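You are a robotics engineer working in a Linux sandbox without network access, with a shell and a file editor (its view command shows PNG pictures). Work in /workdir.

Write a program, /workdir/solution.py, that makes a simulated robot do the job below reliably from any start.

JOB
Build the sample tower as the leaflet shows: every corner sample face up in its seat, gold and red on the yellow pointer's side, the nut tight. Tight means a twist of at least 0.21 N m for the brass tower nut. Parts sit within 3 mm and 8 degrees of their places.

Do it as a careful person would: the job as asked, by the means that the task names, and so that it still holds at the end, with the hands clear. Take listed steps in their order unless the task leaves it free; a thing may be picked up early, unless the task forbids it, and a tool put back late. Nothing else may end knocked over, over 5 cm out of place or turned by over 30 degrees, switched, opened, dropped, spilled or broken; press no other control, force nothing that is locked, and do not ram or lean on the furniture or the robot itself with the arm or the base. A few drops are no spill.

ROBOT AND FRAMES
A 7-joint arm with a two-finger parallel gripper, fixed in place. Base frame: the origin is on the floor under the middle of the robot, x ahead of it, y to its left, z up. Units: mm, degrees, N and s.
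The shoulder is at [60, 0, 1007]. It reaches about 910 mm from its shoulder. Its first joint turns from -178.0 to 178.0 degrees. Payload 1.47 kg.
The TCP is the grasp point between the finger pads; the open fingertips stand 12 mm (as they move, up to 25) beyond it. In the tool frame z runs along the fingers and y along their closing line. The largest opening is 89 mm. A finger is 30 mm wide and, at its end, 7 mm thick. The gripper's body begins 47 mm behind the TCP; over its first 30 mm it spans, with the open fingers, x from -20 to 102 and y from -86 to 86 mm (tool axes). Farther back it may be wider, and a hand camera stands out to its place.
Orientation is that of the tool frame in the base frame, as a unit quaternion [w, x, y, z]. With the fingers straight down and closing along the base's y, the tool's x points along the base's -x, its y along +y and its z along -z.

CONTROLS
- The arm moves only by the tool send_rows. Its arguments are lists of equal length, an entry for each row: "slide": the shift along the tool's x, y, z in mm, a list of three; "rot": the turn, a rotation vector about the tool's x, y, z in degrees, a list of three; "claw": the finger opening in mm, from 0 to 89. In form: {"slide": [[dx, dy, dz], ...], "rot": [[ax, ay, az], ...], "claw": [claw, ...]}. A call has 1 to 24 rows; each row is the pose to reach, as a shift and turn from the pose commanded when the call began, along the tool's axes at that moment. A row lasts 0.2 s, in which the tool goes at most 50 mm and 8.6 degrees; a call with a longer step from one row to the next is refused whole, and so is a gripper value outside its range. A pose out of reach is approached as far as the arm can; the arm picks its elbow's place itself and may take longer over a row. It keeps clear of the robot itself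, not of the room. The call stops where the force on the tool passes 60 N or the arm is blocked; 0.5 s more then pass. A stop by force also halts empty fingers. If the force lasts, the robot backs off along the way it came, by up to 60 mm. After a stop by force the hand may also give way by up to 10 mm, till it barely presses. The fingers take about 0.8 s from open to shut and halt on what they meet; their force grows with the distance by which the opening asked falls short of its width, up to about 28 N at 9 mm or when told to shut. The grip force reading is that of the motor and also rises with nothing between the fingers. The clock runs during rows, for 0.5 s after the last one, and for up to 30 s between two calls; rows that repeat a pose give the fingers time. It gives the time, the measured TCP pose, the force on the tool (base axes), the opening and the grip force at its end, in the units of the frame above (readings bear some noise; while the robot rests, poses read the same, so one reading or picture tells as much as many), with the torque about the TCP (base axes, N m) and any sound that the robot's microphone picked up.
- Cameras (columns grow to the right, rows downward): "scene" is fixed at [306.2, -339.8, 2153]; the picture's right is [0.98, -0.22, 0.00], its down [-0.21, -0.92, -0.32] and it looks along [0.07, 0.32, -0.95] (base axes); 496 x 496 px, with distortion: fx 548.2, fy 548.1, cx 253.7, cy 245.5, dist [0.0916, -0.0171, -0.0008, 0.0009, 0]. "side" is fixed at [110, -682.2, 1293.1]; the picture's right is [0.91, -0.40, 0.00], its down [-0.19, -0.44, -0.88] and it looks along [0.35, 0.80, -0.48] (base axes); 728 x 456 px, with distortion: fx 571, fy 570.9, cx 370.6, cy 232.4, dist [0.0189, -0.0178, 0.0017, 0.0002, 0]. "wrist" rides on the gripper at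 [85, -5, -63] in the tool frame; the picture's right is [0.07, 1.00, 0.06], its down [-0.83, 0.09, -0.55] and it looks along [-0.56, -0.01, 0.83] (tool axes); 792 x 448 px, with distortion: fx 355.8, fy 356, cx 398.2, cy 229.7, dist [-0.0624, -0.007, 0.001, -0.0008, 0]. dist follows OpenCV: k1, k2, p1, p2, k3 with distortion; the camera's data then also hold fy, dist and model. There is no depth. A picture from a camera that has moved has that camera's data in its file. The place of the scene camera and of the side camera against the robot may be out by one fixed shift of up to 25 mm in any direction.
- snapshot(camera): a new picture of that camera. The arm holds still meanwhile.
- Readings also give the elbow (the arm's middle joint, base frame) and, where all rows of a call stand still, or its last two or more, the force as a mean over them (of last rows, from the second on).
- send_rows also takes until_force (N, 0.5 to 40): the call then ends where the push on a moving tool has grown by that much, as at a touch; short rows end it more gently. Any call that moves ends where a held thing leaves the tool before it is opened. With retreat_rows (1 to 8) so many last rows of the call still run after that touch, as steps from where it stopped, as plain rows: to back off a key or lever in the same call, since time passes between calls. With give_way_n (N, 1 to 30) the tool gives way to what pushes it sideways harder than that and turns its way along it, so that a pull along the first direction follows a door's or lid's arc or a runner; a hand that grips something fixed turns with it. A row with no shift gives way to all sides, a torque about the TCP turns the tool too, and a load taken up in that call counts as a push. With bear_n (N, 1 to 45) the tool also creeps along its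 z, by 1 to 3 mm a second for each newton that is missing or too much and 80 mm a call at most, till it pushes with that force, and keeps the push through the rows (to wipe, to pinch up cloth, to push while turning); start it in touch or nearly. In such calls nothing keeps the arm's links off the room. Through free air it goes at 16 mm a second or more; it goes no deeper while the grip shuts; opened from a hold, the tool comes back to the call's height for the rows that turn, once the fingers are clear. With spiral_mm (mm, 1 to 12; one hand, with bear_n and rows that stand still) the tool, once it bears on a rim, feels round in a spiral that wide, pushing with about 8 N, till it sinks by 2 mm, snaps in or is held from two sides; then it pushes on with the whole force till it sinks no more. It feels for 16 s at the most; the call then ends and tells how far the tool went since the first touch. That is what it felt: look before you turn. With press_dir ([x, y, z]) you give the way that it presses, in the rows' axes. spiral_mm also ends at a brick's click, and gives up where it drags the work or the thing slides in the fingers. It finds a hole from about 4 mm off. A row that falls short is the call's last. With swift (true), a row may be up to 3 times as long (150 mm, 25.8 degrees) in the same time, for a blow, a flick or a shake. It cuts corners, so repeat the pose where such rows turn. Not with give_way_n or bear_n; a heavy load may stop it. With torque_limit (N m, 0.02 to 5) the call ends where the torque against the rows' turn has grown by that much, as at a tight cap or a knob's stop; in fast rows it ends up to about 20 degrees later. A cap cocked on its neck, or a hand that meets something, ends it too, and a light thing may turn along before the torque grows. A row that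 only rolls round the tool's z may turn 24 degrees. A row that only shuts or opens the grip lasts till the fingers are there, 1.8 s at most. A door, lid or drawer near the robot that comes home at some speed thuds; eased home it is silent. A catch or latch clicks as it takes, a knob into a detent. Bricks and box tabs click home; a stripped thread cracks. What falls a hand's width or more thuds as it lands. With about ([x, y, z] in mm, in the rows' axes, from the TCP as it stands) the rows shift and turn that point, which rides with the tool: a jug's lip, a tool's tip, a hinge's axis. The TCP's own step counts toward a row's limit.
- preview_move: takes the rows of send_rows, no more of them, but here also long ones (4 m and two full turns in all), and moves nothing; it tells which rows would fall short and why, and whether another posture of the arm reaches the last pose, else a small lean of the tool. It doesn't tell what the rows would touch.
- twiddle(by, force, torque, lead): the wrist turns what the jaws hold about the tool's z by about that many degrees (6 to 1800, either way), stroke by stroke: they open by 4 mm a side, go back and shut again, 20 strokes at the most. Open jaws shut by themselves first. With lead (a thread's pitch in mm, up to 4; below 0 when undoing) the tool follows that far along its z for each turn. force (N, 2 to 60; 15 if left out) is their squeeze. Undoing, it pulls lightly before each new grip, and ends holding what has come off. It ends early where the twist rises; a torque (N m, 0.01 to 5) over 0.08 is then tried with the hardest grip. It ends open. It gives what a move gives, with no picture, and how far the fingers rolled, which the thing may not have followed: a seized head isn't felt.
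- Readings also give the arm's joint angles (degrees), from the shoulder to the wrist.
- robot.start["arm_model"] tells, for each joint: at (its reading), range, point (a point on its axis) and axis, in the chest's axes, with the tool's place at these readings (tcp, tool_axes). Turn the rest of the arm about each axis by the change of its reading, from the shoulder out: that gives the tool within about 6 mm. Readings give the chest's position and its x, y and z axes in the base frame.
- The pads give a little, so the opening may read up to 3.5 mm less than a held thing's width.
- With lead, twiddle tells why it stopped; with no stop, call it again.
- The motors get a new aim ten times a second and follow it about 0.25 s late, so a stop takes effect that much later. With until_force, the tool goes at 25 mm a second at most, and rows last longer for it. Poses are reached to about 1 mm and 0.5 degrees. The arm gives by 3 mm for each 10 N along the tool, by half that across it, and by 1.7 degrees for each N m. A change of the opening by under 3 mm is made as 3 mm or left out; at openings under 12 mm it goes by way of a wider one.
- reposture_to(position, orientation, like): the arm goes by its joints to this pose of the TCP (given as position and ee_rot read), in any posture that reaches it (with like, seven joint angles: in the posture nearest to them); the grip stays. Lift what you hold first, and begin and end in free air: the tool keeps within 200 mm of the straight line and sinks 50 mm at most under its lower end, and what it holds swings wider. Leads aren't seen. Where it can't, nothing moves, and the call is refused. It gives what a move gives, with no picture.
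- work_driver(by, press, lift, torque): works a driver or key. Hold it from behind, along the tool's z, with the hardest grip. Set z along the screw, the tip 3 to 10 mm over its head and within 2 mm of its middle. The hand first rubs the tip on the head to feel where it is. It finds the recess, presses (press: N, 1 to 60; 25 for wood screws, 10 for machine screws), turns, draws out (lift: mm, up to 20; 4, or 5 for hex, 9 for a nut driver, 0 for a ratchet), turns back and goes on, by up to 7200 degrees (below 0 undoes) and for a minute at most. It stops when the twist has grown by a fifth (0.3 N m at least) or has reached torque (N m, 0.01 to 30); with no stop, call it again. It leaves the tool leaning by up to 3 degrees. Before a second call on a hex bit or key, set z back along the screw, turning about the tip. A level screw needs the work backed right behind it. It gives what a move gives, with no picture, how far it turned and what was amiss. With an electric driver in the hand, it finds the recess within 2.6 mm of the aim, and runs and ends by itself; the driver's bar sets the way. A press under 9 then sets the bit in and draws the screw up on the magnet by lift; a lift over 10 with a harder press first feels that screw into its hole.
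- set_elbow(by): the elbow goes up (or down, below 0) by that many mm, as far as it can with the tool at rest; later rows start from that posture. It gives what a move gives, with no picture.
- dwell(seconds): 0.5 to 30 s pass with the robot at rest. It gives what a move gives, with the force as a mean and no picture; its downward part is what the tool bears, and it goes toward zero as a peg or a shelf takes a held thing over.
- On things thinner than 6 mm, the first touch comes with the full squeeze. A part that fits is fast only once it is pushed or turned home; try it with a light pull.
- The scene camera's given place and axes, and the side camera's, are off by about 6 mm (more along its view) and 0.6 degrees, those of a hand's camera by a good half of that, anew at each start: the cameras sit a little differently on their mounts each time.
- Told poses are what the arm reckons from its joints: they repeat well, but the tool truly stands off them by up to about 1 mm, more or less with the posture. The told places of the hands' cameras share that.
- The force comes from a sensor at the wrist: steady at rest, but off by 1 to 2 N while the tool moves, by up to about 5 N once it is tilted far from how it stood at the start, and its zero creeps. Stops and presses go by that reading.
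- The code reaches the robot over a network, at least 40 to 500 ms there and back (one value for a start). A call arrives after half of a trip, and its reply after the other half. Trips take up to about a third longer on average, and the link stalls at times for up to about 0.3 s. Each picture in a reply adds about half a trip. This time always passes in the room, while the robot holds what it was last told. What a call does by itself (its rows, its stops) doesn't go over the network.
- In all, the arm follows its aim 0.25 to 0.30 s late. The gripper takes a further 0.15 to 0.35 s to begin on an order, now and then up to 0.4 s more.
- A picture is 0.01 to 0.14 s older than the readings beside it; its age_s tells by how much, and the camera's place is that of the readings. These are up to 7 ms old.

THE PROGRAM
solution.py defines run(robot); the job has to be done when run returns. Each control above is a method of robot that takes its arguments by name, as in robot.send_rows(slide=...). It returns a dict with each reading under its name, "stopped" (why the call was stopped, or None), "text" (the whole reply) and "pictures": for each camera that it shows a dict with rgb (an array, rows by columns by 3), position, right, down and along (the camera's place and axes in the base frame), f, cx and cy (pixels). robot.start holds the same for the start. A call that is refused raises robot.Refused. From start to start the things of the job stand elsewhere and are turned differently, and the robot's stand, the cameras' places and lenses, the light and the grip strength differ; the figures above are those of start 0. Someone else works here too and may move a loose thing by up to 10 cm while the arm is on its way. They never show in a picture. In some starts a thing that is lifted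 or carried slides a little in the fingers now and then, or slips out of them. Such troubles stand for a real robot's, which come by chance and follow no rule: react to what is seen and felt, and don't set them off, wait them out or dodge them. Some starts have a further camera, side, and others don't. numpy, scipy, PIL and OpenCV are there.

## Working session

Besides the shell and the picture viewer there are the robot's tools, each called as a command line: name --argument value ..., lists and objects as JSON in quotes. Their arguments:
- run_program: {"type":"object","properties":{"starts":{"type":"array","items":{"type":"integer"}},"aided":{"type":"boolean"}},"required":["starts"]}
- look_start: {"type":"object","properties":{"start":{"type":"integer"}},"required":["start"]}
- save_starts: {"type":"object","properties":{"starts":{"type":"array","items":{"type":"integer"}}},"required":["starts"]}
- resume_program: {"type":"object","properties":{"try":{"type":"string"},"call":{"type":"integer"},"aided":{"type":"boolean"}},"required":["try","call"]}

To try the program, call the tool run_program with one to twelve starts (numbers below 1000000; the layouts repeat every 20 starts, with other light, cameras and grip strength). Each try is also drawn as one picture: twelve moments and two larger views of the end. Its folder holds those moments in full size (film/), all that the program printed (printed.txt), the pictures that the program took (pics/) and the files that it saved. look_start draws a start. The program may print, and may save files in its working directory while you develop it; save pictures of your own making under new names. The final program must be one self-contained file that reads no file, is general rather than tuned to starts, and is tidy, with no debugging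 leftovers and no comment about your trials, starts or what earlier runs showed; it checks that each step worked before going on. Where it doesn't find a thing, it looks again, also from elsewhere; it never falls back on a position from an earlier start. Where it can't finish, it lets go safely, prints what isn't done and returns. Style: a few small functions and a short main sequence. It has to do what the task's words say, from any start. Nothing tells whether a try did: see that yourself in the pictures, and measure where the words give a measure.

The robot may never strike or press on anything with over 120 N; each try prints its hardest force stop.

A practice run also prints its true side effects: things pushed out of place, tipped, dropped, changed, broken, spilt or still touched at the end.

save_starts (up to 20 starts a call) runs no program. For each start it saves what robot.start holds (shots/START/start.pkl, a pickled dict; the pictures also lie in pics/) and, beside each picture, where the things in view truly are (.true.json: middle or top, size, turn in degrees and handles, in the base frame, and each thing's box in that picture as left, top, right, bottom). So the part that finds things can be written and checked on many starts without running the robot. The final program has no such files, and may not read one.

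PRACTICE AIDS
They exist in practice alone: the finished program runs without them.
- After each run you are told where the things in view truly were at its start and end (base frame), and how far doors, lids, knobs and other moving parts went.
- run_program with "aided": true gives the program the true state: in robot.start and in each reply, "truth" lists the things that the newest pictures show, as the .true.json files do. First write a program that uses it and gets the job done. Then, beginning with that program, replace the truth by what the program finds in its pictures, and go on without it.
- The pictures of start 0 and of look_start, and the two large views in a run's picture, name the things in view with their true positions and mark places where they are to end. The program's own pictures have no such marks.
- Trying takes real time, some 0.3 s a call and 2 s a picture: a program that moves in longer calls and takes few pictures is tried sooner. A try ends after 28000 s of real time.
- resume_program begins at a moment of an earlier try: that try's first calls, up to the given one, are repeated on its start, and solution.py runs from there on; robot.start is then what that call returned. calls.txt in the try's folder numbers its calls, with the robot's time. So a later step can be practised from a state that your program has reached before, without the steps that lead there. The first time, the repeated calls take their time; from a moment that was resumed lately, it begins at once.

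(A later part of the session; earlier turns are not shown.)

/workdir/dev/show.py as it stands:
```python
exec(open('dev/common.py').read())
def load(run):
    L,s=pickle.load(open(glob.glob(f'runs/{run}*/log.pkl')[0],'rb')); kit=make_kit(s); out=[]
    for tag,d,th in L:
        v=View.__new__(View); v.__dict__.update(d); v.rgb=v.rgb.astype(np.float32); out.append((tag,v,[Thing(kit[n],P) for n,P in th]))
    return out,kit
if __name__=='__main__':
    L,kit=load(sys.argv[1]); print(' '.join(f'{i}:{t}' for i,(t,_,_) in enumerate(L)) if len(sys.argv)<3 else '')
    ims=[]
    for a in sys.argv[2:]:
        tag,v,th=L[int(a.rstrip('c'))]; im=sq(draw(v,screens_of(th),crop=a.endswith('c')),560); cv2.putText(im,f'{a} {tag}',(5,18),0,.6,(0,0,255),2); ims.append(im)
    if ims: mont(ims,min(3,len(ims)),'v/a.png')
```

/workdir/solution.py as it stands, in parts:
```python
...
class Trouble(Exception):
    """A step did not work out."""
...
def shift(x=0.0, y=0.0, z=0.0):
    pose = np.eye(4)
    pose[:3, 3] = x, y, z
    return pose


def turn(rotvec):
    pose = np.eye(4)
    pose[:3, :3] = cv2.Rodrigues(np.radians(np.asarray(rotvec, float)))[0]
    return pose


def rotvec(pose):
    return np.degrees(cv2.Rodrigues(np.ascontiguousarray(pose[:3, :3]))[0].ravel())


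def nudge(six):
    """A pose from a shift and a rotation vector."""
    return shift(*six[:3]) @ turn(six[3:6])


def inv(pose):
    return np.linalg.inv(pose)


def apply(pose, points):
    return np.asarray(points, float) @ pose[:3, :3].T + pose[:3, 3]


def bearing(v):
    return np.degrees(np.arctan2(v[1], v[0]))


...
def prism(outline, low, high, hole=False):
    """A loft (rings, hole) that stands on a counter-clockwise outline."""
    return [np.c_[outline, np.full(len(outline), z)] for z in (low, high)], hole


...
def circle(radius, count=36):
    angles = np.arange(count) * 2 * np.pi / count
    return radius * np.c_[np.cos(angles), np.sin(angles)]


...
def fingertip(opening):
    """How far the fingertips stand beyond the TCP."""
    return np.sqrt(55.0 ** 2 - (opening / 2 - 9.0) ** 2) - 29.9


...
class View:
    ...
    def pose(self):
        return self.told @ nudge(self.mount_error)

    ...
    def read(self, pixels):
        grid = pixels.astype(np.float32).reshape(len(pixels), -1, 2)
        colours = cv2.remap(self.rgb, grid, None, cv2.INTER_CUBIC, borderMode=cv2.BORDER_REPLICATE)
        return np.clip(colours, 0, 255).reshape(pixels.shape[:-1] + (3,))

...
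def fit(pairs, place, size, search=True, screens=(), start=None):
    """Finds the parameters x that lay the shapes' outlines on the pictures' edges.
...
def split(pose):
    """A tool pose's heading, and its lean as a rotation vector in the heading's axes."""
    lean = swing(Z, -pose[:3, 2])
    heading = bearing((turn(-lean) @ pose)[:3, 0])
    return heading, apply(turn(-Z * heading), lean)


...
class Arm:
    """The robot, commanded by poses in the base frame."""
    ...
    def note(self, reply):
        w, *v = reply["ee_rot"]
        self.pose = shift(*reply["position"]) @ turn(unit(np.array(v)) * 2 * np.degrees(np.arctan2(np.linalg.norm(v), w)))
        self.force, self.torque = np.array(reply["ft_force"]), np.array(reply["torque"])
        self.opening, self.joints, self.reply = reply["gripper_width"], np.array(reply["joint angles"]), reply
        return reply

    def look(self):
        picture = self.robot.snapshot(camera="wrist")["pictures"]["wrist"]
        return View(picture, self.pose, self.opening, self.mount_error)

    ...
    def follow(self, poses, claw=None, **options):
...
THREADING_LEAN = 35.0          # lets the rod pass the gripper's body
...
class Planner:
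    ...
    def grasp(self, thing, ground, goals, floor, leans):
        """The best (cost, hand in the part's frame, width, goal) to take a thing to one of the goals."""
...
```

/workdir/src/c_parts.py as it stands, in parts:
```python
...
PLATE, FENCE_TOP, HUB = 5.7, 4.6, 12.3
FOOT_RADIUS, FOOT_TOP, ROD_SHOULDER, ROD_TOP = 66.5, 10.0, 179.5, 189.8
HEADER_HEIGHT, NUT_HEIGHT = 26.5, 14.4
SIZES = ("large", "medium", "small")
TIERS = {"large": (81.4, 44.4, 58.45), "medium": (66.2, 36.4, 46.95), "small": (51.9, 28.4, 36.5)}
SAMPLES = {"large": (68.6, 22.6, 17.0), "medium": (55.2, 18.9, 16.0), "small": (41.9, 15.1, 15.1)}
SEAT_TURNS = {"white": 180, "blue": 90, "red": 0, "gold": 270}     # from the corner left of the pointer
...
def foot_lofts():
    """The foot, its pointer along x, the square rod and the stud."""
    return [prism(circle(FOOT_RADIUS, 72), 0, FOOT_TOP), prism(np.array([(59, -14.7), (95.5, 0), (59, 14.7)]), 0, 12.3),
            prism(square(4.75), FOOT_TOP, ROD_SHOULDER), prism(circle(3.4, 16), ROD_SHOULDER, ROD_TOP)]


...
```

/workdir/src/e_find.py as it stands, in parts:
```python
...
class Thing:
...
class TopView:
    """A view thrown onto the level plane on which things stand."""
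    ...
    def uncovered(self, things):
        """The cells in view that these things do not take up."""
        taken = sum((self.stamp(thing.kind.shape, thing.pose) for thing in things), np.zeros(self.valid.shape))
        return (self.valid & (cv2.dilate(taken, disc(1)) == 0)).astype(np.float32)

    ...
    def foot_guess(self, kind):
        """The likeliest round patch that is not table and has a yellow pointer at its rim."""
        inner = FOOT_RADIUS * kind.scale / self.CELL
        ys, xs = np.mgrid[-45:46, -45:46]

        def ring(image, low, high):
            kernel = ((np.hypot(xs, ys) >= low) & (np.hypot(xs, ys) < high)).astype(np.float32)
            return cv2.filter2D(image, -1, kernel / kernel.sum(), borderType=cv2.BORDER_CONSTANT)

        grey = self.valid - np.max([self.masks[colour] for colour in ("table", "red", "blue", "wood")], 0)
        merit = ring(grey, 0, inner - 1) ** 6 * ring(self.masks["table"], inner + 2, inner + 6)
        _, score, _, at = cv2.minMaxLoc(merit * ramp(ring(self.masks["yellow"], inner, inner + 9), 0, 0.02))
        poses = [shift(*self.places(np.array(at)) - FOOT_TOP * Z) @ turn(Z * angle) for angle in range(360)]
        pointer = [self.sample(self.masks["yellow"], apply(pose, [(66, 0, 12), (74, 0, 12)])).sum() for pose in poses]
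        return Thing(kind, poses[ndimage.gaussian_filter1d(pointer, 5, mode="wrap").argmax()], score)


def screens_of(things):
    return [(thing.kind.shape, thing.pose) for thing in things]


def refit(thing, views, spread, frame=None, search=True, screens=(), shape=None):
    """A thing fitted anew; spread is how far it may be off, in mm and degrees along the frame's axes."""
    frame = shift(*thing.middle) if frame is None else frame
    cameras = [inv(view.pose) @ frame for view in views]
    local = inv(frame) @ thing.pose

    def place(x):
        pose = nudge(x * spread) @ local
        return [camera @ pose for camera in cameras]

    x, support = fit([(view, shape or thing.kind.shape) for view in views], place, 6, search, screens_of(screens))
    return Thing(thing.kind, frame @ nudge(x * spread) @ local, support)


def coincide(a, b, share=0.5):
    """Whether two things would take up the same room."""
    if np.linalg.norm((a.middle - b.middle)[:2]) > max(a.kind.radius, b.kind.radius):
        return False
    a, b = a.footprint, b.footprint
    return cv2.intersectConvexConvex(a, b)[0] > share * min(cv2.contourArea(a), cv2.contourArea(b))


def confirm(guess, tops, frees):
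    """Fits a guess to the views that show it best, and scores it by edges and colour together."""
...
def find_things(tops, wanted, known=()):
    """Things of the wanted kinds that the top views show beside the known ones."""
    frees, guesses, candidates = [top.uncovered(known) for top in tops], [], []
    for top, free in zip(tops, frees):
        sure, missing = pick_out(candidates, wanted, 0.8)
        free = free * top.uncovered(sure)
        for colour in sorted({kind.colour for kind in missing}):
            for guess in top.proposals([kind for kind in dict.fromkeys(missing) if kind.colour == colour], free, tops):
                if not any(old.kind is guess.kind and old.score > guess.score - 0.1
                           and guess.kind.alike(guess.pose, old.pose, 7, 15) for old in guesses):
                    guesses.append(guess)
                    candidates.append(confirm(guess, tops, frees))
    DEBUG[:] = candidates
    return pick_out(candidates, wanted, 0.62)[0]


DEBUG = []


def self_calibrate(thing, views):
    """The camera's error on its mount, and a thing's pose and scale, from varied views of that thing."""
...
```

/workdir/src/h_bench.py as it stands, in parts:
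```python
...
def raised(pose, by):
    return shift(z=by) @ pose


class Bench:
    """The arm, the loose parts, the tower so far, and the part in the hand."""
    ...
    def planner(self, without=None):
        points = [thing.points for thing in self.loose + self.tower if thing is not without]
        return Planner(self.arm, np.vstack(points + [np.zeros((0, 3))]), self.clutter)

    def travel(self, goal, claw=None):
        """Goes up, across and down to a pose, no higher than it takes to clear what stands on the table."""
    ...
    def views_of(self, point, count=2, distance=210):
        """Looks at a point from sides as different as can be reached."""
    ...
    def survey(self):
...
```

View /workdir/v/a.png

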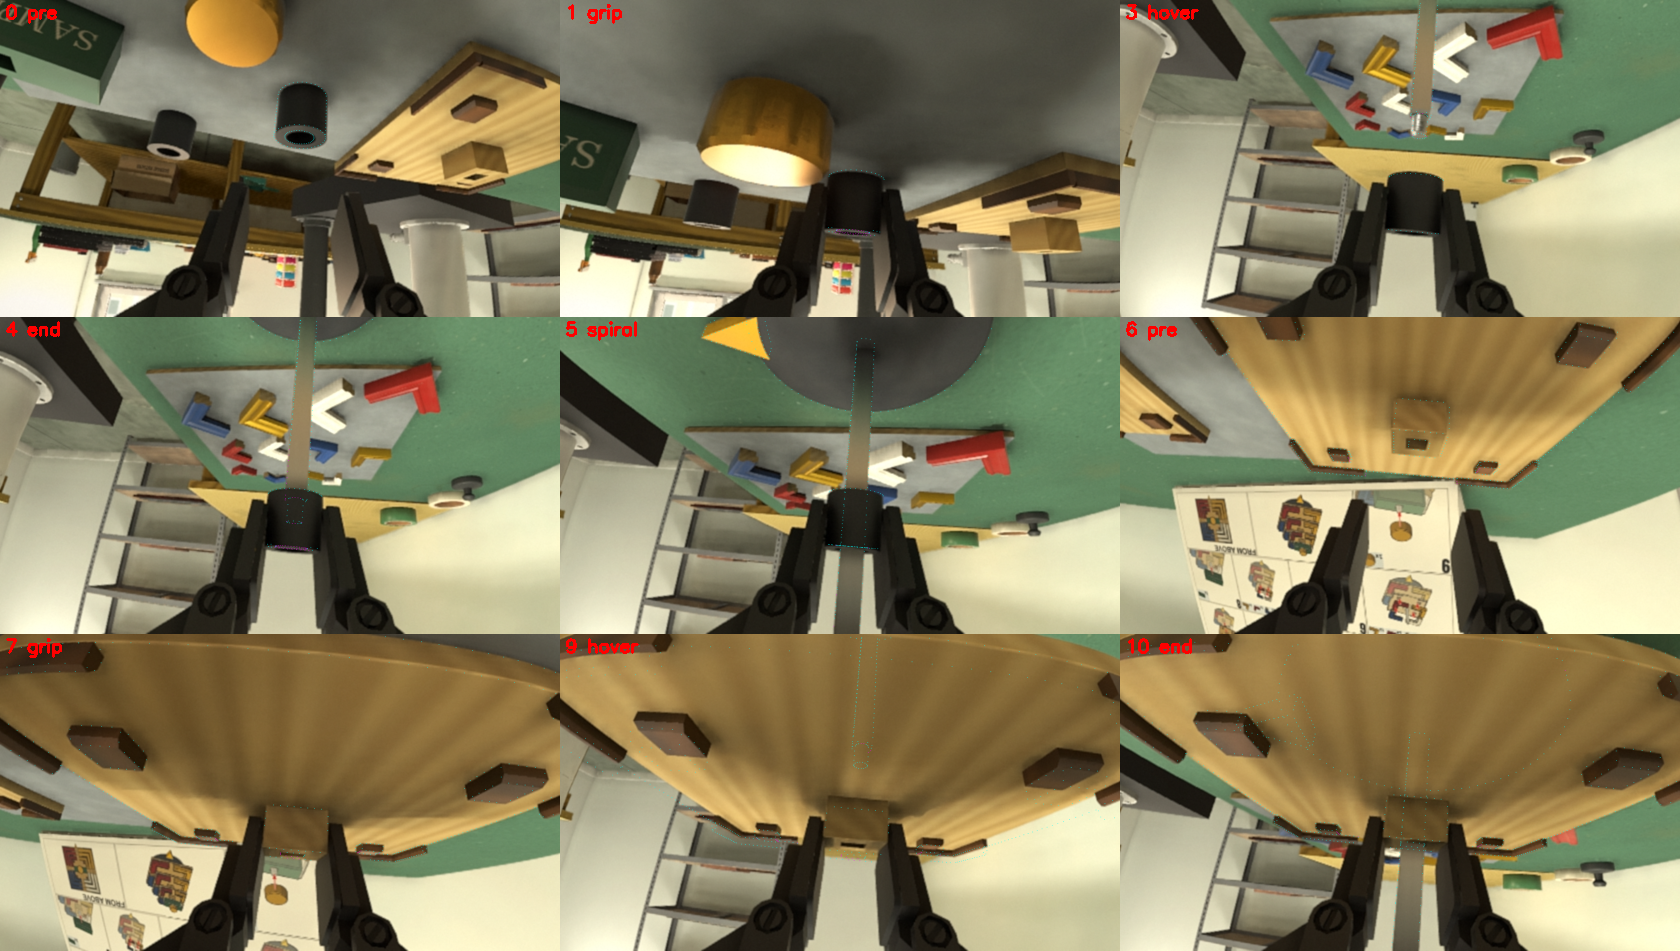

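```bash
cd /workdir
cat > dev/build.sh <<'E'
#!/bin/bash
# usage: build.sh [final | extra.py]
cd /workdir
if [ "$1" = final ]; then cat src/*.py | grep -v '#D$' > solution.py; else cat src/*.py dev/debug.py $1 > solution.py; fi
python3 -c "import ast;ast.parse(open('solution.py').read())"
E
chmod +x dev/build.sh
cat > dev/debug.py <<'E'
import pickle, time, traceback
np.set_printoptions(precision=1, suppress=True, linewidth=200)
LOG=[]; STATE={}
def six(T): return np.r_[T[:3,3], rotvec(T)]
def say(*a): print(*[('%.2f'%x if isinstance(x,(float,np.floating)) else x[:45] if isinstance(x,str) and x.startswith('stopped') else x) for x in a])
def keep(tag, views, things=()):
    for v in views: LOG.append((tag, v.__dict__|{'rgb':v.rgb.astype(np.uint8)}, [(t.kind.name,t.pose.copy()) for t in things]))
    return '#%d'%(len(LOG)-1)
_run=run
def run(robot):
    t0=time.time(); c0=time.process_time()
    try: _run(robot)
    except Exception: traceback.print_exc(file=__import__('sys').stdout); raise
    finally:
        b=STATE.get('bench'); pickle.dump((LOG,getattr(b,'scale',1)),open('log.pkl','wb'))
        if hasattr(b,'table'): pickle.dump(b.table.__dict__,open('table.pkl','wb'))
        open('trace.txt','w').write('\n'.join(TRACE)); _print('wall %.0f cpu %.0f'%(time.time()-t0,time.process_time()-c0))
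TRACE=[]; _print=print
def print(*a,**k):
    s=' '.join(map(str,a)); TRACE.append(s)
    if s[:1] in '!N': _print(s[:200])
E
python3 - <<'E'
s=open('src/c_parts.py').read()
s=s.replace("FOOT_RADIUS, FOOT_TOP, ROD_SHOULDER, ROD_TOP = 66.5, 10.0, 179.5, 189.8","FOOT_RADIUS, FOOT_RIM, FOOT_TOP, ROD_SHOULDER, ROD_TOP = 66.5, 10.0, 16.7, 179.5, 189.8")
s=s.replace("prism(circle(FOOT_RADIUS, 72), 0, FOOT_TOP)","prism(circle(FOOT_RADIUS, 72), 0, FOOT_RIM)")
open('src/c_parts.py','w').write(s)
s=open('src/e_find.py').read()
s=s.replace("- FOOT_TOP * Z","- FOOT_RIM * Z").replace("    DEBUG[:] = candidates\n","    DEBUG[:] = candidates  #D\n").replace("DEBUG = []\n\n\n","DEBUG = []  #D\n")
a=s.index("def refit("); b=s.index("def coincide")
s=s[:a]+'''def refit_together(things, views, spread, frame, screens=(), search=True):
    """The move that lays things on the views' edges, and the share of their outlines that then fits.

    spread is how far they may be off, in mm and degrees along the frame's axes. Each of several
    views may shift a little against the others, as the arm's reckoning does.
    """
    cameras = [inv(view.pose) @ frame for view in views]
    poses = [inv(frame) @ thing.pose for thing in things]
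    slack = 0.4 * (len(views) > 1)

    def place(x):
        move = nudge(x[:6] * spread)
        return [shift(*slack * x[6 + 2 * k:8 + 2 * k]) @ camera @ move @ pose for k, camera in enumerate(cameras) for pose in poses]

    pairs = [(view, thing.kind.shape) for view in views for thing in things]
    x, support = fit(pairs, place, 6 + 2 * len(views), search, screens_of(screens))
    return frame @ nudge(x[:6] * spread) @ inv(frame), support


def refit(thing, views, spread, frame=None, screens=(), search=True):
    move, support = refit_together([thing], views, spread, shift(*thing.middle) if frame is None else frame, screens, search)
    return Thing(thing.kind, move @ thing.pose, support)


'''+s[b:]
open('src/e_find.py','w').write(s)
E
cat >> src/h_bench.py <<'E'
    def locate(self, kind):
        t = max((t for t in self.loose if t.kind is kind), key=lambda t: t.score)
        views = self.views_of(t.middle)
        tops = [TopView(view, self.table) for view in views]
        others = [o for o in self.loose + self.tower if o is not t]
        t2 = confirm(t, tops, [top.uncovered(others) for top in tops])
        say(kind.name, 'at', t2.pose[:3, 3], 'moved', six(inv(t.pose) @ t2.pose), t2.score, keep('locate', views, [t2]))  #D
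        t.pose, t.score = t2.pose, t2.score
        return t


E
cat > src/i_task.py <<'E'
# ---------------------------------------------------------------- handling

def top_tier(bench):
    return [thing for thing in bench.tower if thing.kind.form == "tier"][-1]


def seat(kind, tier, foot):
    """Where a sample belongs on its tier."""
    quarters = round(bearing((inv(tier.pose) @ foot.pose)[:2, 0]) / 90)
    way_out = (TIERS[kind.size][0] - 3.37 - SAMPLES[kind.size][0] / 2) * kind.scale
    return tier.pose @ turn(Z * (90 * quarters + SEAT_TURNS[kind.colour])) @ shift(way_out, way_out, PLATE * kind.scale)


def places(bench, kind):
    """The equally good poses that a part may have on the tower."""
    if kind.form == "sample":
        return [seat(kind, top_tier(bench), bench.tower[0])]
    height = FOOT_TOP * kind.scale + sum(t.kind.height for t in bench.tower[1:] if t.kind.form != "sample")
    return [bench.tower[0].pose @ shift(z=height) @ turn(Z * angle) for angle in range(90, 450, kind.period or 15)]


def finger_floor(kind, pose, seated=False):
    """How low the fingertips may go beside a part."""
    if kind.form == "tier":
        return pose[2, 3] + PLATE * kind.scale + 1.5
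    return apply(pose, kind.blob.corners)[:, 2].min() + (FENCE_TOP * kind.scale + 0.8 if seated and kind.form == "sample" else 2.5)


def in_hand(bench, view, tag):
    """Measures how the held part sits in the fingers, and returns it as it stands in the room."""
    arm, held = bench.arm, bench.held
    part = Thing(held.kind, arm.pose @ held.pose)
    frame = shift(*apply(arm.pose, Z * fingertip(arm.opening))) @ turn(Z * split(arm.pose)[0])
    spread = (0.2, 0.6, 3, 0.3, 0.5, 0) if held.kind.form in ("sleeve", "nut") else (0.8, 0.6, 3, 0.7, 2, 0.7)
    seen = refit(part, [view], spread, frame)
    say('  inhand', tag, six(inv(frame) @ seen.pose @ inv(part.pose) @ frame), seen.score, arm.opening, keep(tag, [view], [seen]))  #D
    held.pose = inv(arm.pose) @ seen.pose
    return seen


def pick(bench, part, hold, width):
    arm = bench.arm
    room = bench.planner(part).room(part.pose @ hold, width + 6)
    bench.travel(raised(part.pose @ hold, 35), min(89, width + np.clip(3 + room, 5, 14)))
    view = arm.look()
    seen = refit(part, [view], (1, 1, 0.2, 0, 0, 1))
    say('  pre', six(inv(part.pose @ hold) @ seen.pose @ hold), seen.score, 'room', room, keep('pre', [view], [seen]))  #D
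    reply = arm.move(seen.pose @ hold, until_force=6)
    say('  down', reply['stopped'], six(inv(seen.pose @ hold) @ arm.pose), arm.joints)  #D
    arm.follow([seen.pose @ hold] * 3, 0)
    bench.loose.remove(part)
    bench.held = Thing(part.kind, inv(arm.pose) @ seen.pose)
    in_hand(bench, arm.look(), 'grip')
    reply = arm.move(raised(arm.pose, 35), step=15)
    say('  lift', reply['stopped'], arm.opening - width)  #D


def release(bench, pose, width):
    arm = bench.arm
    arm.follow([arm.pose] * 3, width + 5)
    bench.tower.append(Thing(bench.held.kind, pose))
    bench.held = None
    arm.move(raised(arm.pose, 10) @ shift(z=-25), step=12)


def thread(bench, goal, width):
    arm, scale, foot = bench.arm, bench.scale, bench.tower[0]

    def hand(height):
        return raised(goal, foot.pose[2, 3] + height - goal[2, 3]) @ inv(bench.held.pose)

    bench.travel(hand(ROD_TOP * scale + 22))
    view = arm.look()
    part = in_hand(bench, view, 'hover')
    seen = refit(foot, [view], (1, 1, 0.3, 0, 0, 0.3), screens=[part] + bench.tower[1:])
    say('  rod', (seen.pose - foot.pose)[:3, 3], seen.score, keep('rod', [view], [seen]))  #D
    arm.move(hand(ROD_TOP * scale + 3))
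    end = raised(goal, -2) @ inv(bench.held.pose)
    reply = arm.move(end, until_force=6)
    say('  lower', reply['stopped'], (arm.pose - end)[:3, 3], arm.force, arm.joints)  #D
    if bench.held.kind.form == "nut":
        return
    if (arm.pose - end)[2, 3] > 5:
        reply = arm.follow([arm.pose] * 2, bear_n=8, spiral_mm=3, press_dir=(-arm.pose[2, :3]).tolist())
        say('! spiral', bench.held.kind.name, reply['stopped'], (arm.pose - end)[:3, 3], arm.force)  #D
        reply = arm.move(raised(arm.pose, (end - arm.pose)[2, 3]), until_force=6)
        say('  lower', reply['stopped'], (arm.pose - end)[:3, 3], arm.force)  #D
    release(bench, goal, width + 6)


def lay(bench, goal, width):
    arm, kind, tier = bench.arm, bench.held.kind, top_tier(bench)
    bench.travel(raised(goal, 40) @ inv(bench.held.pose))
    for height in (9, -0.7):
        view = arm.look()
        part = in_hand(bench, view, 'hover')
        seen = refit(tier, [view], (1, 1, 0.3, 0.4, 0.4, 1), screens=[part, bench.tower[0]] + bench.tower[bench.tower.index(tier) + 1:])
        say('  tier', six(inv(goal) @ seat(kind, seen, bench.tower[0])), seen.score, keep('tier', [view], [seen]))  #D
        goal = seat(kind, seen, bench.tower[0])
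        reply = arm.move(raised(goal, height) @ inv(bench.held.pose), until_force=5)
        say('  lower', reply['stopped'], six(inv(goal) @ arm.pose @ bench.held.pose), arm.force)  #D
    release(bench, goal, width)


def check_tower(bench):
    new = bench.tower[-1]
    views = bench.views_of(apply(bench.tower[0].pose, Z * 30 + Z * (new.pose - bench.tower[0].pose)[2, 3]), 2, 250)
    old = bench.tower[0]
    bench.tower[0] = refit(old, views, (1.5, 1.5, 0.3, 0, 0, 0.7), shift(*old.pose[:3, 3]), bench.tower[1:])
    say('  foot', six(inv(old.pose) @ bench.tower[0].pose), bench.tower[0].score)  #D
    if new.kind.form in ("tier", "sample"):
        tier = top_tier(bench)
        seen = refit(tier, views, (1.5, 1.5, 0.7, 0.7, 0.7, 1.5), screens=[t for t in bench.tower if t is not tier])
        tier.pose = seen.pose
        say('  tier', six(inv(bench.tower[0].pose) @ tier.pose), seen.score)  #D
    if new.kind.form != "tier":
        goal = seat(new.kind, tier, bench.tower[0]) if new.kind.form == "sample" else new.pose
        seen = refit(Thing(new.kind, goal), views, (1.5, 1.5, 2, 2, 2, 2), screens=bench.tower[:-1])
        say('  CHECK', six(inv(goal) @ seen.pose), seen.score)  #D
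        new.pose = seen.pose
    say('  ', keep('check', views, [bench.tower[0], new]))  #D


def install(bench, kind):
    part, goals = bench.locate(kind), places(bench, kind)
    leans = [THREADING_LEAN] if kind.form in ("sleeve", "tier") else [0]
    cost, hold, width, goal = bench.planner(part).grasp(part, finger_floor(kind, part.pose), goals, finger_floor(kind, goals[0], True), leans)
    say('  plan', cost, width)  #D
    if hold is None:
        raise Trouble("no grasp")
    pick(bench, part, hold, width)
    (lay if kind.form == "sample" else thread)(bench, goal, width)
    if kind.form != "nut":
        check_tower(bench)


STEPS = [name for size in SIZES for name in ["sleeve", f"{size} tier"] + [f"{size} {colour} sample" for colour in SEAT_TURNS]]
STEPS += ["header", "nut"]


def run(robot):
    bench = Bench(robot)
    STATE['bench'] = bench  #D
    try:
        bench.survey()
        foot = bench.tower[0]
        bench.tower[0] = refit(foot, bench.views_of(foot.middle, 3, 260), (2, 2, 2, 0, 0, 2))
        for name in STEPS:
            install(bench, bench.kit[name])
    except Trouble as trouble:
        print("Not done:", name, trouble)
E
sed -i 's/^        print("cal".*/        say("cal", len(close), arm.mount_error, "%.3f" % scale, tier.score, keep("survey", views), keep("cal", close[2:], [tier]))  #D/' src/h_bench.py
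python3 - <<'E'
s=open('/workdir/src/h_bench.py').read(); s=s.replace("\n\n\n    def locate","\n\n    def locate"); open('/workdir/src/h_bench.py','w').write(s)
E
dev/build.sh
```

```text
(no output)
```

run_program --starts '[0]'

```text
start 0: the program ran to its end; ended at 816 s after 454 calls; force stops 0; side effects: tower knob is still touched; picture: runs/011_start0/film.png
truly, at the start (base frame, mm): tower foot middle [438.0, 200.0, 839.0], turned -83.0 degrees; black sleeve middle [199.0, 603.0, 764.0], turned -172.0 degrees; large tier middle [432.0, 577.0, 764.0], turned -173.0 degrees; large gold corner sample middle [446.0, 13.0, 761.0], turned -21.0 degrees; large red corner sample middle [589.0, 95.0, 761.0], turned -135.0 degrees; large blue corner sample middle [362.0, -15.0, 761.0], turned -25.0 degrees; large white corner sample middle [525.0, 53.0, 761.0], turned -31.0 degrees; black sleeve middle [179.0, 507.0, 764.0], turned 48.0 degrees; medium tier middle [276.0, 345.0, 764.0], turned -160.0 degrees; medium gold corner sample middle [632.0, -72.0, 761.0], turned -80.0 degrees; medium red corner sample middle [406.0, -124.0, 761.0], turned -28.0 degrees; medium blue corner sample middle [535.0, -75.0, 761.0], turned 174.0 degrees; medium white corner sample middle [473.0, -84.0, 761.0], turned -27.0 degrees; black sleeve middle [247.0, 457.0, 764.0], turned -169.0 degrees; small tier middle [449.0, 380.0, 764.0], turned 8.0 degrees; small gold corner sample middle [562.0, -212.0, 760.0], turned -103.0 degrees
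truly, at the end (base frame, mm): tower foot middle [438.0, 200.0, 839.0], turned -83.0 degrees; black sleeve middle [452.0, 203.0, 864.0], turned -31.0 degrees; large tier middle [452.0, 202.0, 795.0], turned 98.0 degrees; large gold corner sample middle [402.0, 240.0, 798.0], turned -82.0 degrees; large red corner sample middle [415.0, 152.0, 798.0], turned 8.0 degrees; large blue corner sample middle [501.0, 165.0, 798.0], turned 98.0 degrees; large white corner sample middle [490.0, 252.0, 798.0], turned -172.0 degrees; black sleeve middle [452.0, 202.0, 818.0], turned 57.0 degrees; medium tier middle [452.0, 202.0, 841.0], turned -175.0 degrees; medium gold corner sample middle [413.0, 233.0, 843.0], turned -85.0 degrees; medium red corner sample middle [419.0, 163.0, 843.0], turned 5.0 degrees; medium blue corner sample middle [490.0, 170.0, 843.0], turned 95.0 degrees; medium white corner sample middle [485.0, 239.0, 843.0], turned -175.0 degrees; black sleeve middle [452.0, 202.0, 772.0], turned -104.0 degrees; small tier middle [452.0, 202.0, 887.0], turned -83.0 degrees; small gold corner sample middle [421.0, 225.0, 888.0], turned -83.0 degrees
! spiral sleeve None [ 0.4 -1.7 85.4] [ 0.7 -0.6  0.9]
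wall 652 cpu 33
```

```bash
cd /workdir; sed -n '1,62p' runs/011_start0/trace.txt | tr -s ' ' | cut -c1-130; echo ...; grep -E 'CHECK|plan| at ' runs/011_start0/trace.txt | tail -44 | tr -s ' ' | sed 's/ at .*moved//' | paste - - - | cut -c1-170; tail -9 runs/011_start0/trace.txt | tr -s ' '
```

```text
cal 8 [-1.2 1.3 5.8 -0.3 0.1 0.3] 1.004 0.81 #7 #13
sleeve at [246.6 457.1 752. ] moved [ 0.2 -0.6 -0. 0. 0. -0.8] 0.85 #15
 plan 0.18 24.69
 pre [-1.1 0.6 0.5 -0. -0. -0. ] 0.91 room 17.76 #16
 down None [-0.5 0.5 0.6 0.1 0.1 0.3] [30.7 50. 38.7 87.7 -8.8 80. 40.6]
 inhand grip [ 0.1 0.3 0.4 0.1 0.2 -0. ] 0.71 23.50 #17
 lift None -1.19
 inhand hover [ 0.1 -0.3 -0.4 0. 0.1 0. ] 0.77 23.50 #18
 rod [-0. -0.1 0.1] 0.72 #19
 lower stopped in row 1: the force on the tool chang [ 0.6 0.1 164.8] [ 0.9 -0.5 0.7] [ -5.1 15.9 52.9 107.9 -37.5 89.3 -38.3]
! spiral sleeve None [ 0.4 -1.7 85.4] [ 0.7 -0.6 0.9]
 lower stopped in row 3: the force on the tool chang [ 0.7 -1.6 3. ] [ 0.7 -0.3 1.6]
 foot [-0. -0. -0. 0. 0. 0.1] 0.74
 CHECK [-0.1 0.3 0.9 0.4 0. 0.1] 0.85
 #21
large tier at [430.8 577.5 751.2] moved [-0.2 -1. -1. 0. 0. 0. ] 0.88 #23
 plan 0.16 24.69
 pre [-0.9 -0.2 -1.1 0. 0. 0. ] 0.85 room 26.88 #24
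 down None [-0.3 -0.5 0.7 -0.1 0.2 0.1] [ 38.6 50.4 34.9 88.1 -77.8 53.1 -74.9]
 inhand grip [-0.9 -0.3 0. -0.1 -0. -0. ] 0.87 24.80 #25
 lift None 0.11
 inhand hover [ 0. 0.4 -0.2 0.1 -0.1 -0.1] 0.82 24.80 #26
 rod [0. 0. 0.] 0.00 #27
 lower stopped in row 4: the force on the tool chang [ 0.2 -0.6 2.9] [ 0.7 -0.8 1.2] [ 17.6 24.6 26.6 114.6 -40.4 72.8 -30.4]
 foot [ 0.4 -0.1 0.3 0. 0. -0. ] 0.70
 tier [-0.3 -0.3 40.2 -0.2 0.3 90.1] 0.85
 #29
large white sample at [525.8 54. 753.7] moved [-0.4 0.1 -1.1 0. 0. -0.4] 0.83 #31
 plan 0.38 68.84
 pre [-0.4 -0.2 0.3 0. 0. -0.3] 0.77 room 20.00 #32
 down None [-0.1 -0.1 0.4 -0. -0. 0.3] [-15.2 17.1 19. 131.8 -10.3 32.3 -47.1]
 inhand grip [-0.2 0.2 0.1 0. 0.3 -0.2] 0.87 68.90 #33
 lift None 0.06
 inhand hover [ 0.3 -0.6 -0.4 -0.3 -0.1 -0.2] 0.72 68.90 #34
 tier [ 0. -1.2 -0.6 -0.1 0.2 -0.1] 0.88 #35
 lower None [-0. 0.2 9.1 0.1 0.1 -0.3] [ 0.3 -0.1 -0.4]
 inhand hover [-0.1 0.1 0.3 0.2 -0. 0.1] 0.80 68.90 #36
 tier [ 0.3 0.3 0.8 0.1 -0.1 0. ] 0.86 #37
 lower None [-0. -0.3 -0.4 0.1 -0.1 0.2] [-0.3 -0.5 0.6]
 foot [ 0. -0.1 0.2 0. 0. -0. ] 0.72
 tier [-0. 0.3 40.5 -0.2 -1.6 90.1] 0.78
 CHECK [ 0.2 0.6 0.3 1.2 -0.6 0.6] 0.91
 #39
large blue sample at [362.7 -13.4 752.9] moved [-0.4 0.1 0.2 0. 0. -0. ] 0.81 #41
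 plan 3.94 68.84
 pre [0.2 0. 0.2 0. 0. 0. ] 0.84 room 18.50 #42
 down None [ 0.3 -0.8 -0.3 0.1 0.1 -0.1] [-55.7 -13.2 54.6 163.5 24.9 26.3 90.1]
 inhand grip [-0.4 0.1 1.1 -0.4 -0.5 0. ] 0.93 68.30 #43
 lift None -0.54
 inhand hover [-0.3 -0.1 -0.3 0.1 0.3 0.1] 0.93 68.30 #44
 tier [ 0.6 -0.2 0.4 -0.2 -0.2 0.1] 0.86 #45
 lower None [ 0.3 0. 9.6 -0.2 0.3 -0. ] [ 0.2 0.2 -0.3]
 inhand hover [ 0.5 0.1 -0.5 0.1 -0. -0.1] 0.93 68.30 #46
 tier [-0.1 0.5 -0.1 0.1 0. -0. ] 0.90 #47
 lower None [-0.2 0.3 -0.8 0.1 0.2 -0.1] [-0.2 0. 0.9]
 foot [-0.3 0.4 0. 0. 0. -0. ] 0.71
 tier [ 0.2 0.3 40. -1.9 -1.6 90.1] 0.70
 CHECK [-0.5 -0.2 0. 1.7 -1.2 -0.3] 0.90
 #49
large red sample at [588.8 96.1 752. ] moved [-0.5 0. -1.1 0. 0. 0. ] 0.87 #51
 plan 4.51 68.84
 pre [ 0.1 -0. -0.2 0. 0. -0.2] 0.68 room 24.80 #52
...
 plan 4.51 68.84	 CHECK [-0.1 -0.2 0.6 0.2 -0.6 -0.1] 0.90	large gold sample [-0. 0.4 -1.2 0. 0. 0.4] 0.93 #61
 plan 3.92 68.84	 CHECK [ 0.4 0.6 0.1 0.1 -0.4 -0. ] 0.87	sleeve [ 0.6 -0.9 -0.9 0. 0. -2.3] 0.84 #71
 plan 0.16 24.69	 CHECK [-0.7 0.5 -0. -0.6 0.5 -0.3] 0.84	medium tier [ 0.1 -0.5 -0.6 0. 0. -0.1] 0.88 #79
 plan 0.16 24.69	medium white sample [ 0.8 0.7 -2.7 1.5 -5.2 0.1] 0.87 #87	 plan 0.67 55.39
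 CHECK [ 0.1 -0.4 0.4 0.5 -0.2 -0.2] 0.89	medium blue sample [-0.4 -0.4 -0.6 0. 0. -0. ] 0.82 #97	 plan 0.09 55.39
 CHECK [-0.4 -0.1 0. 0.3 -1.1 0.6] 0.86	medium red sample [-0.4 0.5 -1. 0. 0. -0.2] 0.80 #107	 plan 4.35 55.39
 CHECK [ 0.7 0.3 0.4 0.6 -1. -0.1] 0.88	medium gold sample [-0.6 0.6 0.2 0. 0. -0.1] 0.83 #117	 plan 2.82 55.39
 CHECK [-0.4 0.6 0.1 0. -0.4 -0.1] 0.77	sleeve [ 0.4 -1.3 0. 0. 0. 0.2] 0.83 #127	 plan 0.29 24.69
 CHECK [ 0.5 -0.4 -0.2 1. 0.5 0.1] 0.89	small tier [ 0.2 -1.5 -1.3 0. 0. 0.1] 0.88 #135	 plan 0.12 24.69
small white sample [ 0.7 0. -0.9 0. 0. -0.3] 0.79 #143	 plan 0.05 42.05	 CHECK [-0.3 -0.5 0.4 0.5 -0.1 -0.5] 0.87
small blue sample [ 0.8 0.2 -0.2 0. 0. 0.1] 0.85 #153	 plan 0.22 42.05	 CHECK [-0.8 -0.3 0.6 0.8 -0.4 1. ] 0.84
small red sample [-0.5 0.4 -1.4 0. 0. -0.8] 0.75 #163	 plan 4.03 42.05	 CHECK [ 0.1 -0. -0. 1.2 0.7 -0.4] 0.86
small gold sample [-0.2 0.5 -0.4 0. 0. 0.1] 0.80 #173	 plan 3.12 42.05	 CHECK [-0.5 0.1 -1. 1.4 0.8 -0. ] 0.78
header [-1.3 -0.7 -0.9 0. 0. -0.4] 0.91 #183	 plan 0.21 20.77	 CHECK [-0.1 0.1 0.5 0.1 -0.4 -0.1] 0.82
nut [-0. -1. -1. 0. 0. 0.1] 0.86 #191	 plan 0.03 29.70	
nut at [277.3 504.4 753. ] moved [-0. -1. -1. 0. 0. 0.1] 0.86 #191
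 plan 0.03 29.70
 pre [-0.4 -0.8 -0.1 0. 0. 0. ] 0.70 room 30.00 #192
 down None [ 0.4 -0.1 -0.4 0.1 -0.2 -0.1] [-71.4 -41.4 132.4 107. 40. 49.9 40.7]
 inhand grip [ 0.2 0.2 0.5 0. 0.5 -0. ] 0.76 30.50 #193
 lift None 0.80
 inhand hover [ 0.1 -0.1 -0.1 0. 0.1 0. ] 0.82 30.50 #194
 rod [0.2 0.9 0. ] 0.55 #195
 lower stopped in row 1: the force on the tool chang [ 0.4 -0.3 9.8] [0.9 0.6 0.3] [-47.8 -17.2 70.7 123.5 16.9 63. 67.6]
```

View /workdir/runs/011_start0/film.png

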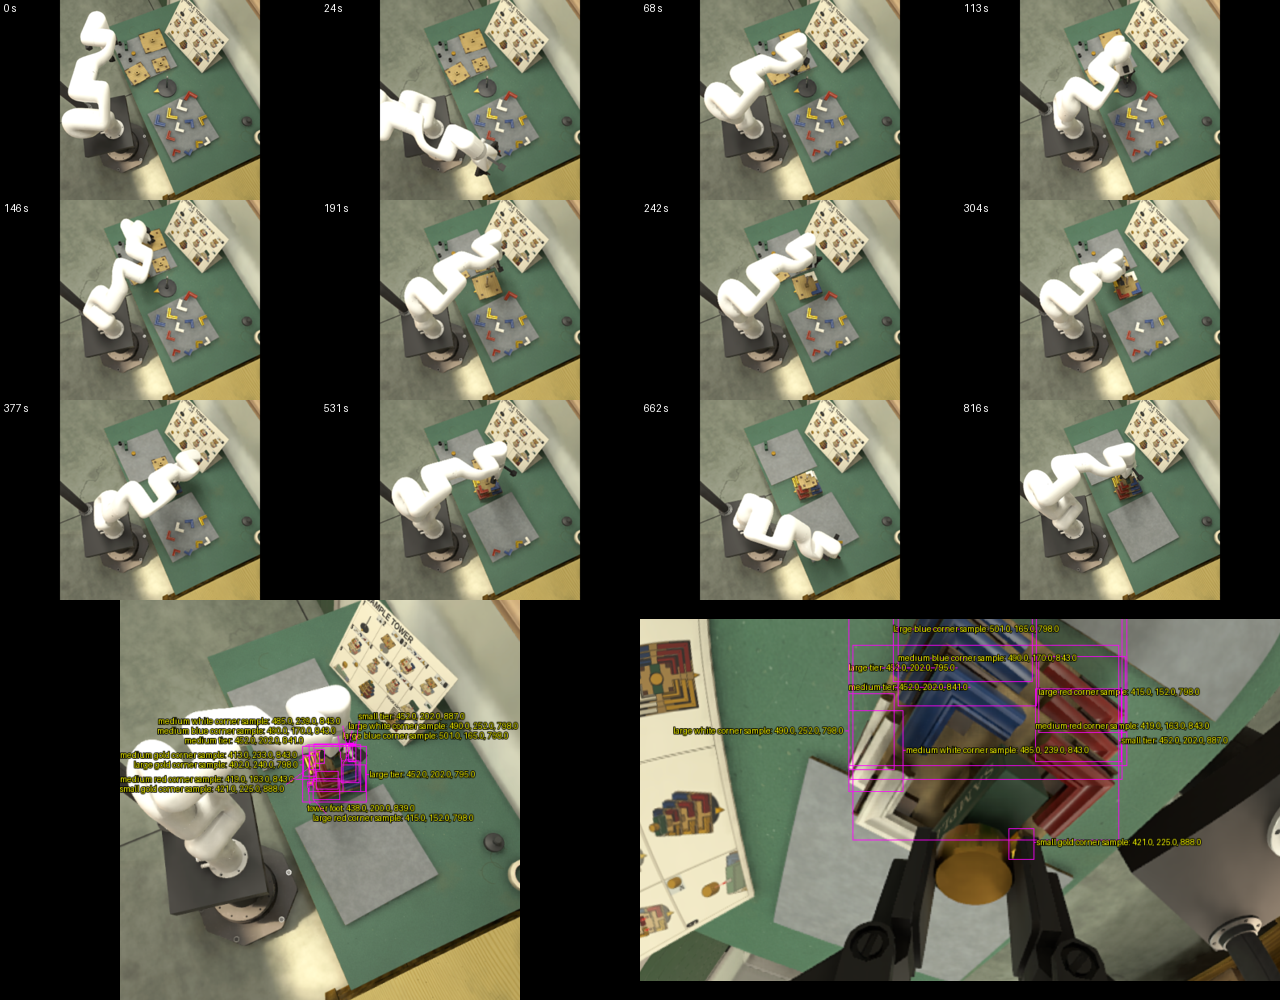

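```bash
cd /workdir
grep -E '^ +tier \[.* (40|39|85|86|131|132|130)\.[0-9]* ' runs/011_start0/trace.txt | tr -s ' '; tail -3 runs/011_start0/calls.txt
cat > dev/e4.py <<'E'
def _run(robot):
    arm=Arm(robot); p0=arm.pose
    def rep(o): arm.note(o); _print([l for l in o['text'].split('\n') if not l.startswith(('chest','elbow','ee_rot','joint a'))], six(inv(p0)@arm.pose))
    keep('a',[arm.look()])
    rep(robot.twiddle(by=1800,force=15,torque=0.27,lead=1.25)); keep('b',[arm.look()])
    rep(robot.twiddle(by=1800,force=15,torque=0.27,lead=1.25)); keep('c',[arm.look()])
    arm.move(raised(arm.pose,60)); keep('d',[arm.look()])
E
dev/build.sh dev/e4.py
```

```text
 tier [-0.3 -0.3 40.2 -0.2 0.3 90.1] 0.85
 tier [-0. 0.3 40.5 -0.2 -1.6 90.1] 0.78
 tier [ 0.2 0.3 40. -1.9 -1.6 90.1] 0.70
 tier [ 0.5 0.3 39.2 -0.9 -0.4 90.1] 0.71
 tier [-0. -0.2 39.7 -0.6 -0.2 90.6] 0.70
 tier [ 0.6 0.1 85.2 0. 0.5 179.9] 0.82
 tier [ 0.7 0.4 85.2 -0.2 0.3 180. ] 0.79
 tier [ 0.4 0.5 85.7 -1.1 0.5 179.9] 0.74
 tier [ -0.3 -0.1 85.6 0.5 -0.7 -179.4] 0.77
 tier [ 0.1 0.1 85.9 -0.4 0.9 177.5] 0.72
 tier [ 0.5 -0.3 131.4 -0.2 0.1 90.4] 0.81
 tier [ 0.3 0.3 131.2 -0.1 -0. 90.7] 0.80
 tier [ 0.3 0.3 131.4 -0.7 -0.1 90. ] 0.76
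 tier [ 0.2 0.1 131.3 -0.7 0.2 90.7] 0.75
 tier [ -0.3 0.3 131.5 -0.3 0.2 90.9] 0.77
452 813.3 s snapshot
453 814.2 s send_rows
454 815.5 s send_rows
```

resume_program --try "011_start0" --call 454

```text
start 0: the program ran to its end; ended at 958 s after 8 calls; force stops 0; side effects: none; picture: runs/012_start0/film.png
truly, at the start (base frame, mm): tower foot middle [438.0, 200.0, 839.0], turned -83.0 degrees; black sleeve middle [199.0, 603.0, 764.0], turned -172.0 degrees; large tier middle [432.0, 577.0, 764.0], turned -173.0 degrees; large gold corner sample middle [446.0, 13.0, 761.0], turned -21.0 degrees; large red corner sample middle [589.0, 95.0, 761.0], turned -135.0 degrees; large blue corner sample middle [362.0, -15.0, 761.0], turned -25.0 degrees; large white corner sample middle [525.0, 53.0, 761.0], turned -31.0 degrees; black sleeve middle [179.0, 507.0, 764.0], turned 48.0 degrees; medium tier middle [276.0, 345.0, 764.0], turned -160.0 degrees; medium gold corner sample middle [632.0, -72.0, 761.0], turned -80.0 degrees; medium red corner sample middle [406.0, -124.0, 761.0], turned -28.0 degrees; medium blue corner sample middle [535.0, -75.0, 761.0], turned 174.0 degrees; medium white corner sample middle [473.0, -84.0, 761.0], turned -27.0 degrees; black sleeve middle [247.0, 457.0, 764.0], turned -169.0 degrees; small tier middle [449.0, 380.0, 764.0], turned 8.0 degrees; small gold corner sample middle [562.0, -212.0, 760.0], turned -103.0 degrees
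truly, at the end (base frame, mm): tower foot middle [436.0, 200.0, 839.0], turned -91.0 degrees; black sleeve middle [450.0, 201.0, 864.0], turned -39.0 degrees; large tier middle [450.0, 200.0, 795.0], turned 90.0 degrees; large gold corner sample middle [406.0, 245.0, 798.0], turned -90.0 degrees; large red corner sample middle [407.0, 156.0, 798.0], turned 0.0 degrees; large blue corner sample middle [494.0, 157.0, 798.0], turned 90.0 degrees; large white corner sample middle [495.0, 244.0, 798.0], turned 180.0 degrees; black sleeve middle [450.0, 201.0, 818.0], turned 49.0 degrees; medium tier middle [450.0, 200.0, 841.0], turned 176.0 degrees; medium gold corner sample middle [417.0, 237.0, 843.0], turned -94.0 degrees; medium red corner sample middle [413.0, 167.0, 843.0], turned -4.0 degrees; medium blue corner sample middle [483.0, 163.0, 843.0], turned 87.0 degrees; medium white corner sample middle [488.0, 233.0, 843.0], turned 176.0 degrees; black sleeve middle [450.0, 200.0, 772.0], turned -112.0 degrees; small tier middle [450.0, 200.0, 887.0], turned -91.0 degrees; small gold corner sample middle [424.0, 227.0, 888.0], turned -91.0 degrees
['t: 882.4', 'position: [450.7, 202.2, 954.9]', 'ft_force: [1.0, 0.2, -0.5]', 'mean force: [0.25, -0.03, -0.2]', 'torque: [-0.03, 0.16, -0.01]', 'gripper_width: 45.6', 'grasp_force: 0.1', 'fingers rolled: 1020.0', 'strokes: 7'] [  1.2   0.8   4.2  -0.2   0.1 120.8]
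['t: 956.5', 'position: [450.0, 201.2, 952.0]', 'ft_force: [0.9, 0.3, -0.6]', 'mean force: [0.81, 0.26, -0.56]', 'torque: [-0.06, 0.15, -0.01]', 'gripper_width: 45.9', 'grasp_force: 0.2', 'fingers rolled: 848.0', 'strokes: 7', 'stopped: the twist at the wrist rose to the torque asked for'] [ 1.5  2.   7.1 -0.9 -0.2 49.5]
wall 225 cpu 0
```

```bash
cd /workdir; cat > dev/e4.py <<'E'
def _run(robot):
    arm=Arm(robot); p0=arm.pose
    def rep(o): arm.note(o); _print([l[:70] for l in o['text'].split('\n') if not l.startswith(('chest','elbow','ee_rot','joint','posi','ft_f','grasp'))], six(inv(p0)@arm.pose))
    for k in range(3):
        o=robot.twiddle(by=1800,force=8,torque=0.07,lead=1.5); rep(o)
        if o['stopped']: break
    keep('c',[arm.look()])
    P=p0@shift(z=six(inv(p0)@arm.pose)[2]); arm.move(P); arm.follow([P]*3,0); keep('c',[arm.look()])
    rep(arm.follow([P]*4,bear_n=20)); P=arm.pose
    for k in range(14):
        rep(arm.follow([arm.pose@turn(Z*a) for a in (1,2,3,3,3)]))
        if abs(arm.torque[2])>0.4: break
    keep('c',[arm.look()])
    arm.follow([raised(arm.pose,5)]*2); arm.follow([arm.pose]*3,45)
    arm.move(raised(arm.pose,60)); keep('d',[arm.look()])
E
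dev/build.sh dev/e4.py
```

```text
(no output)
```

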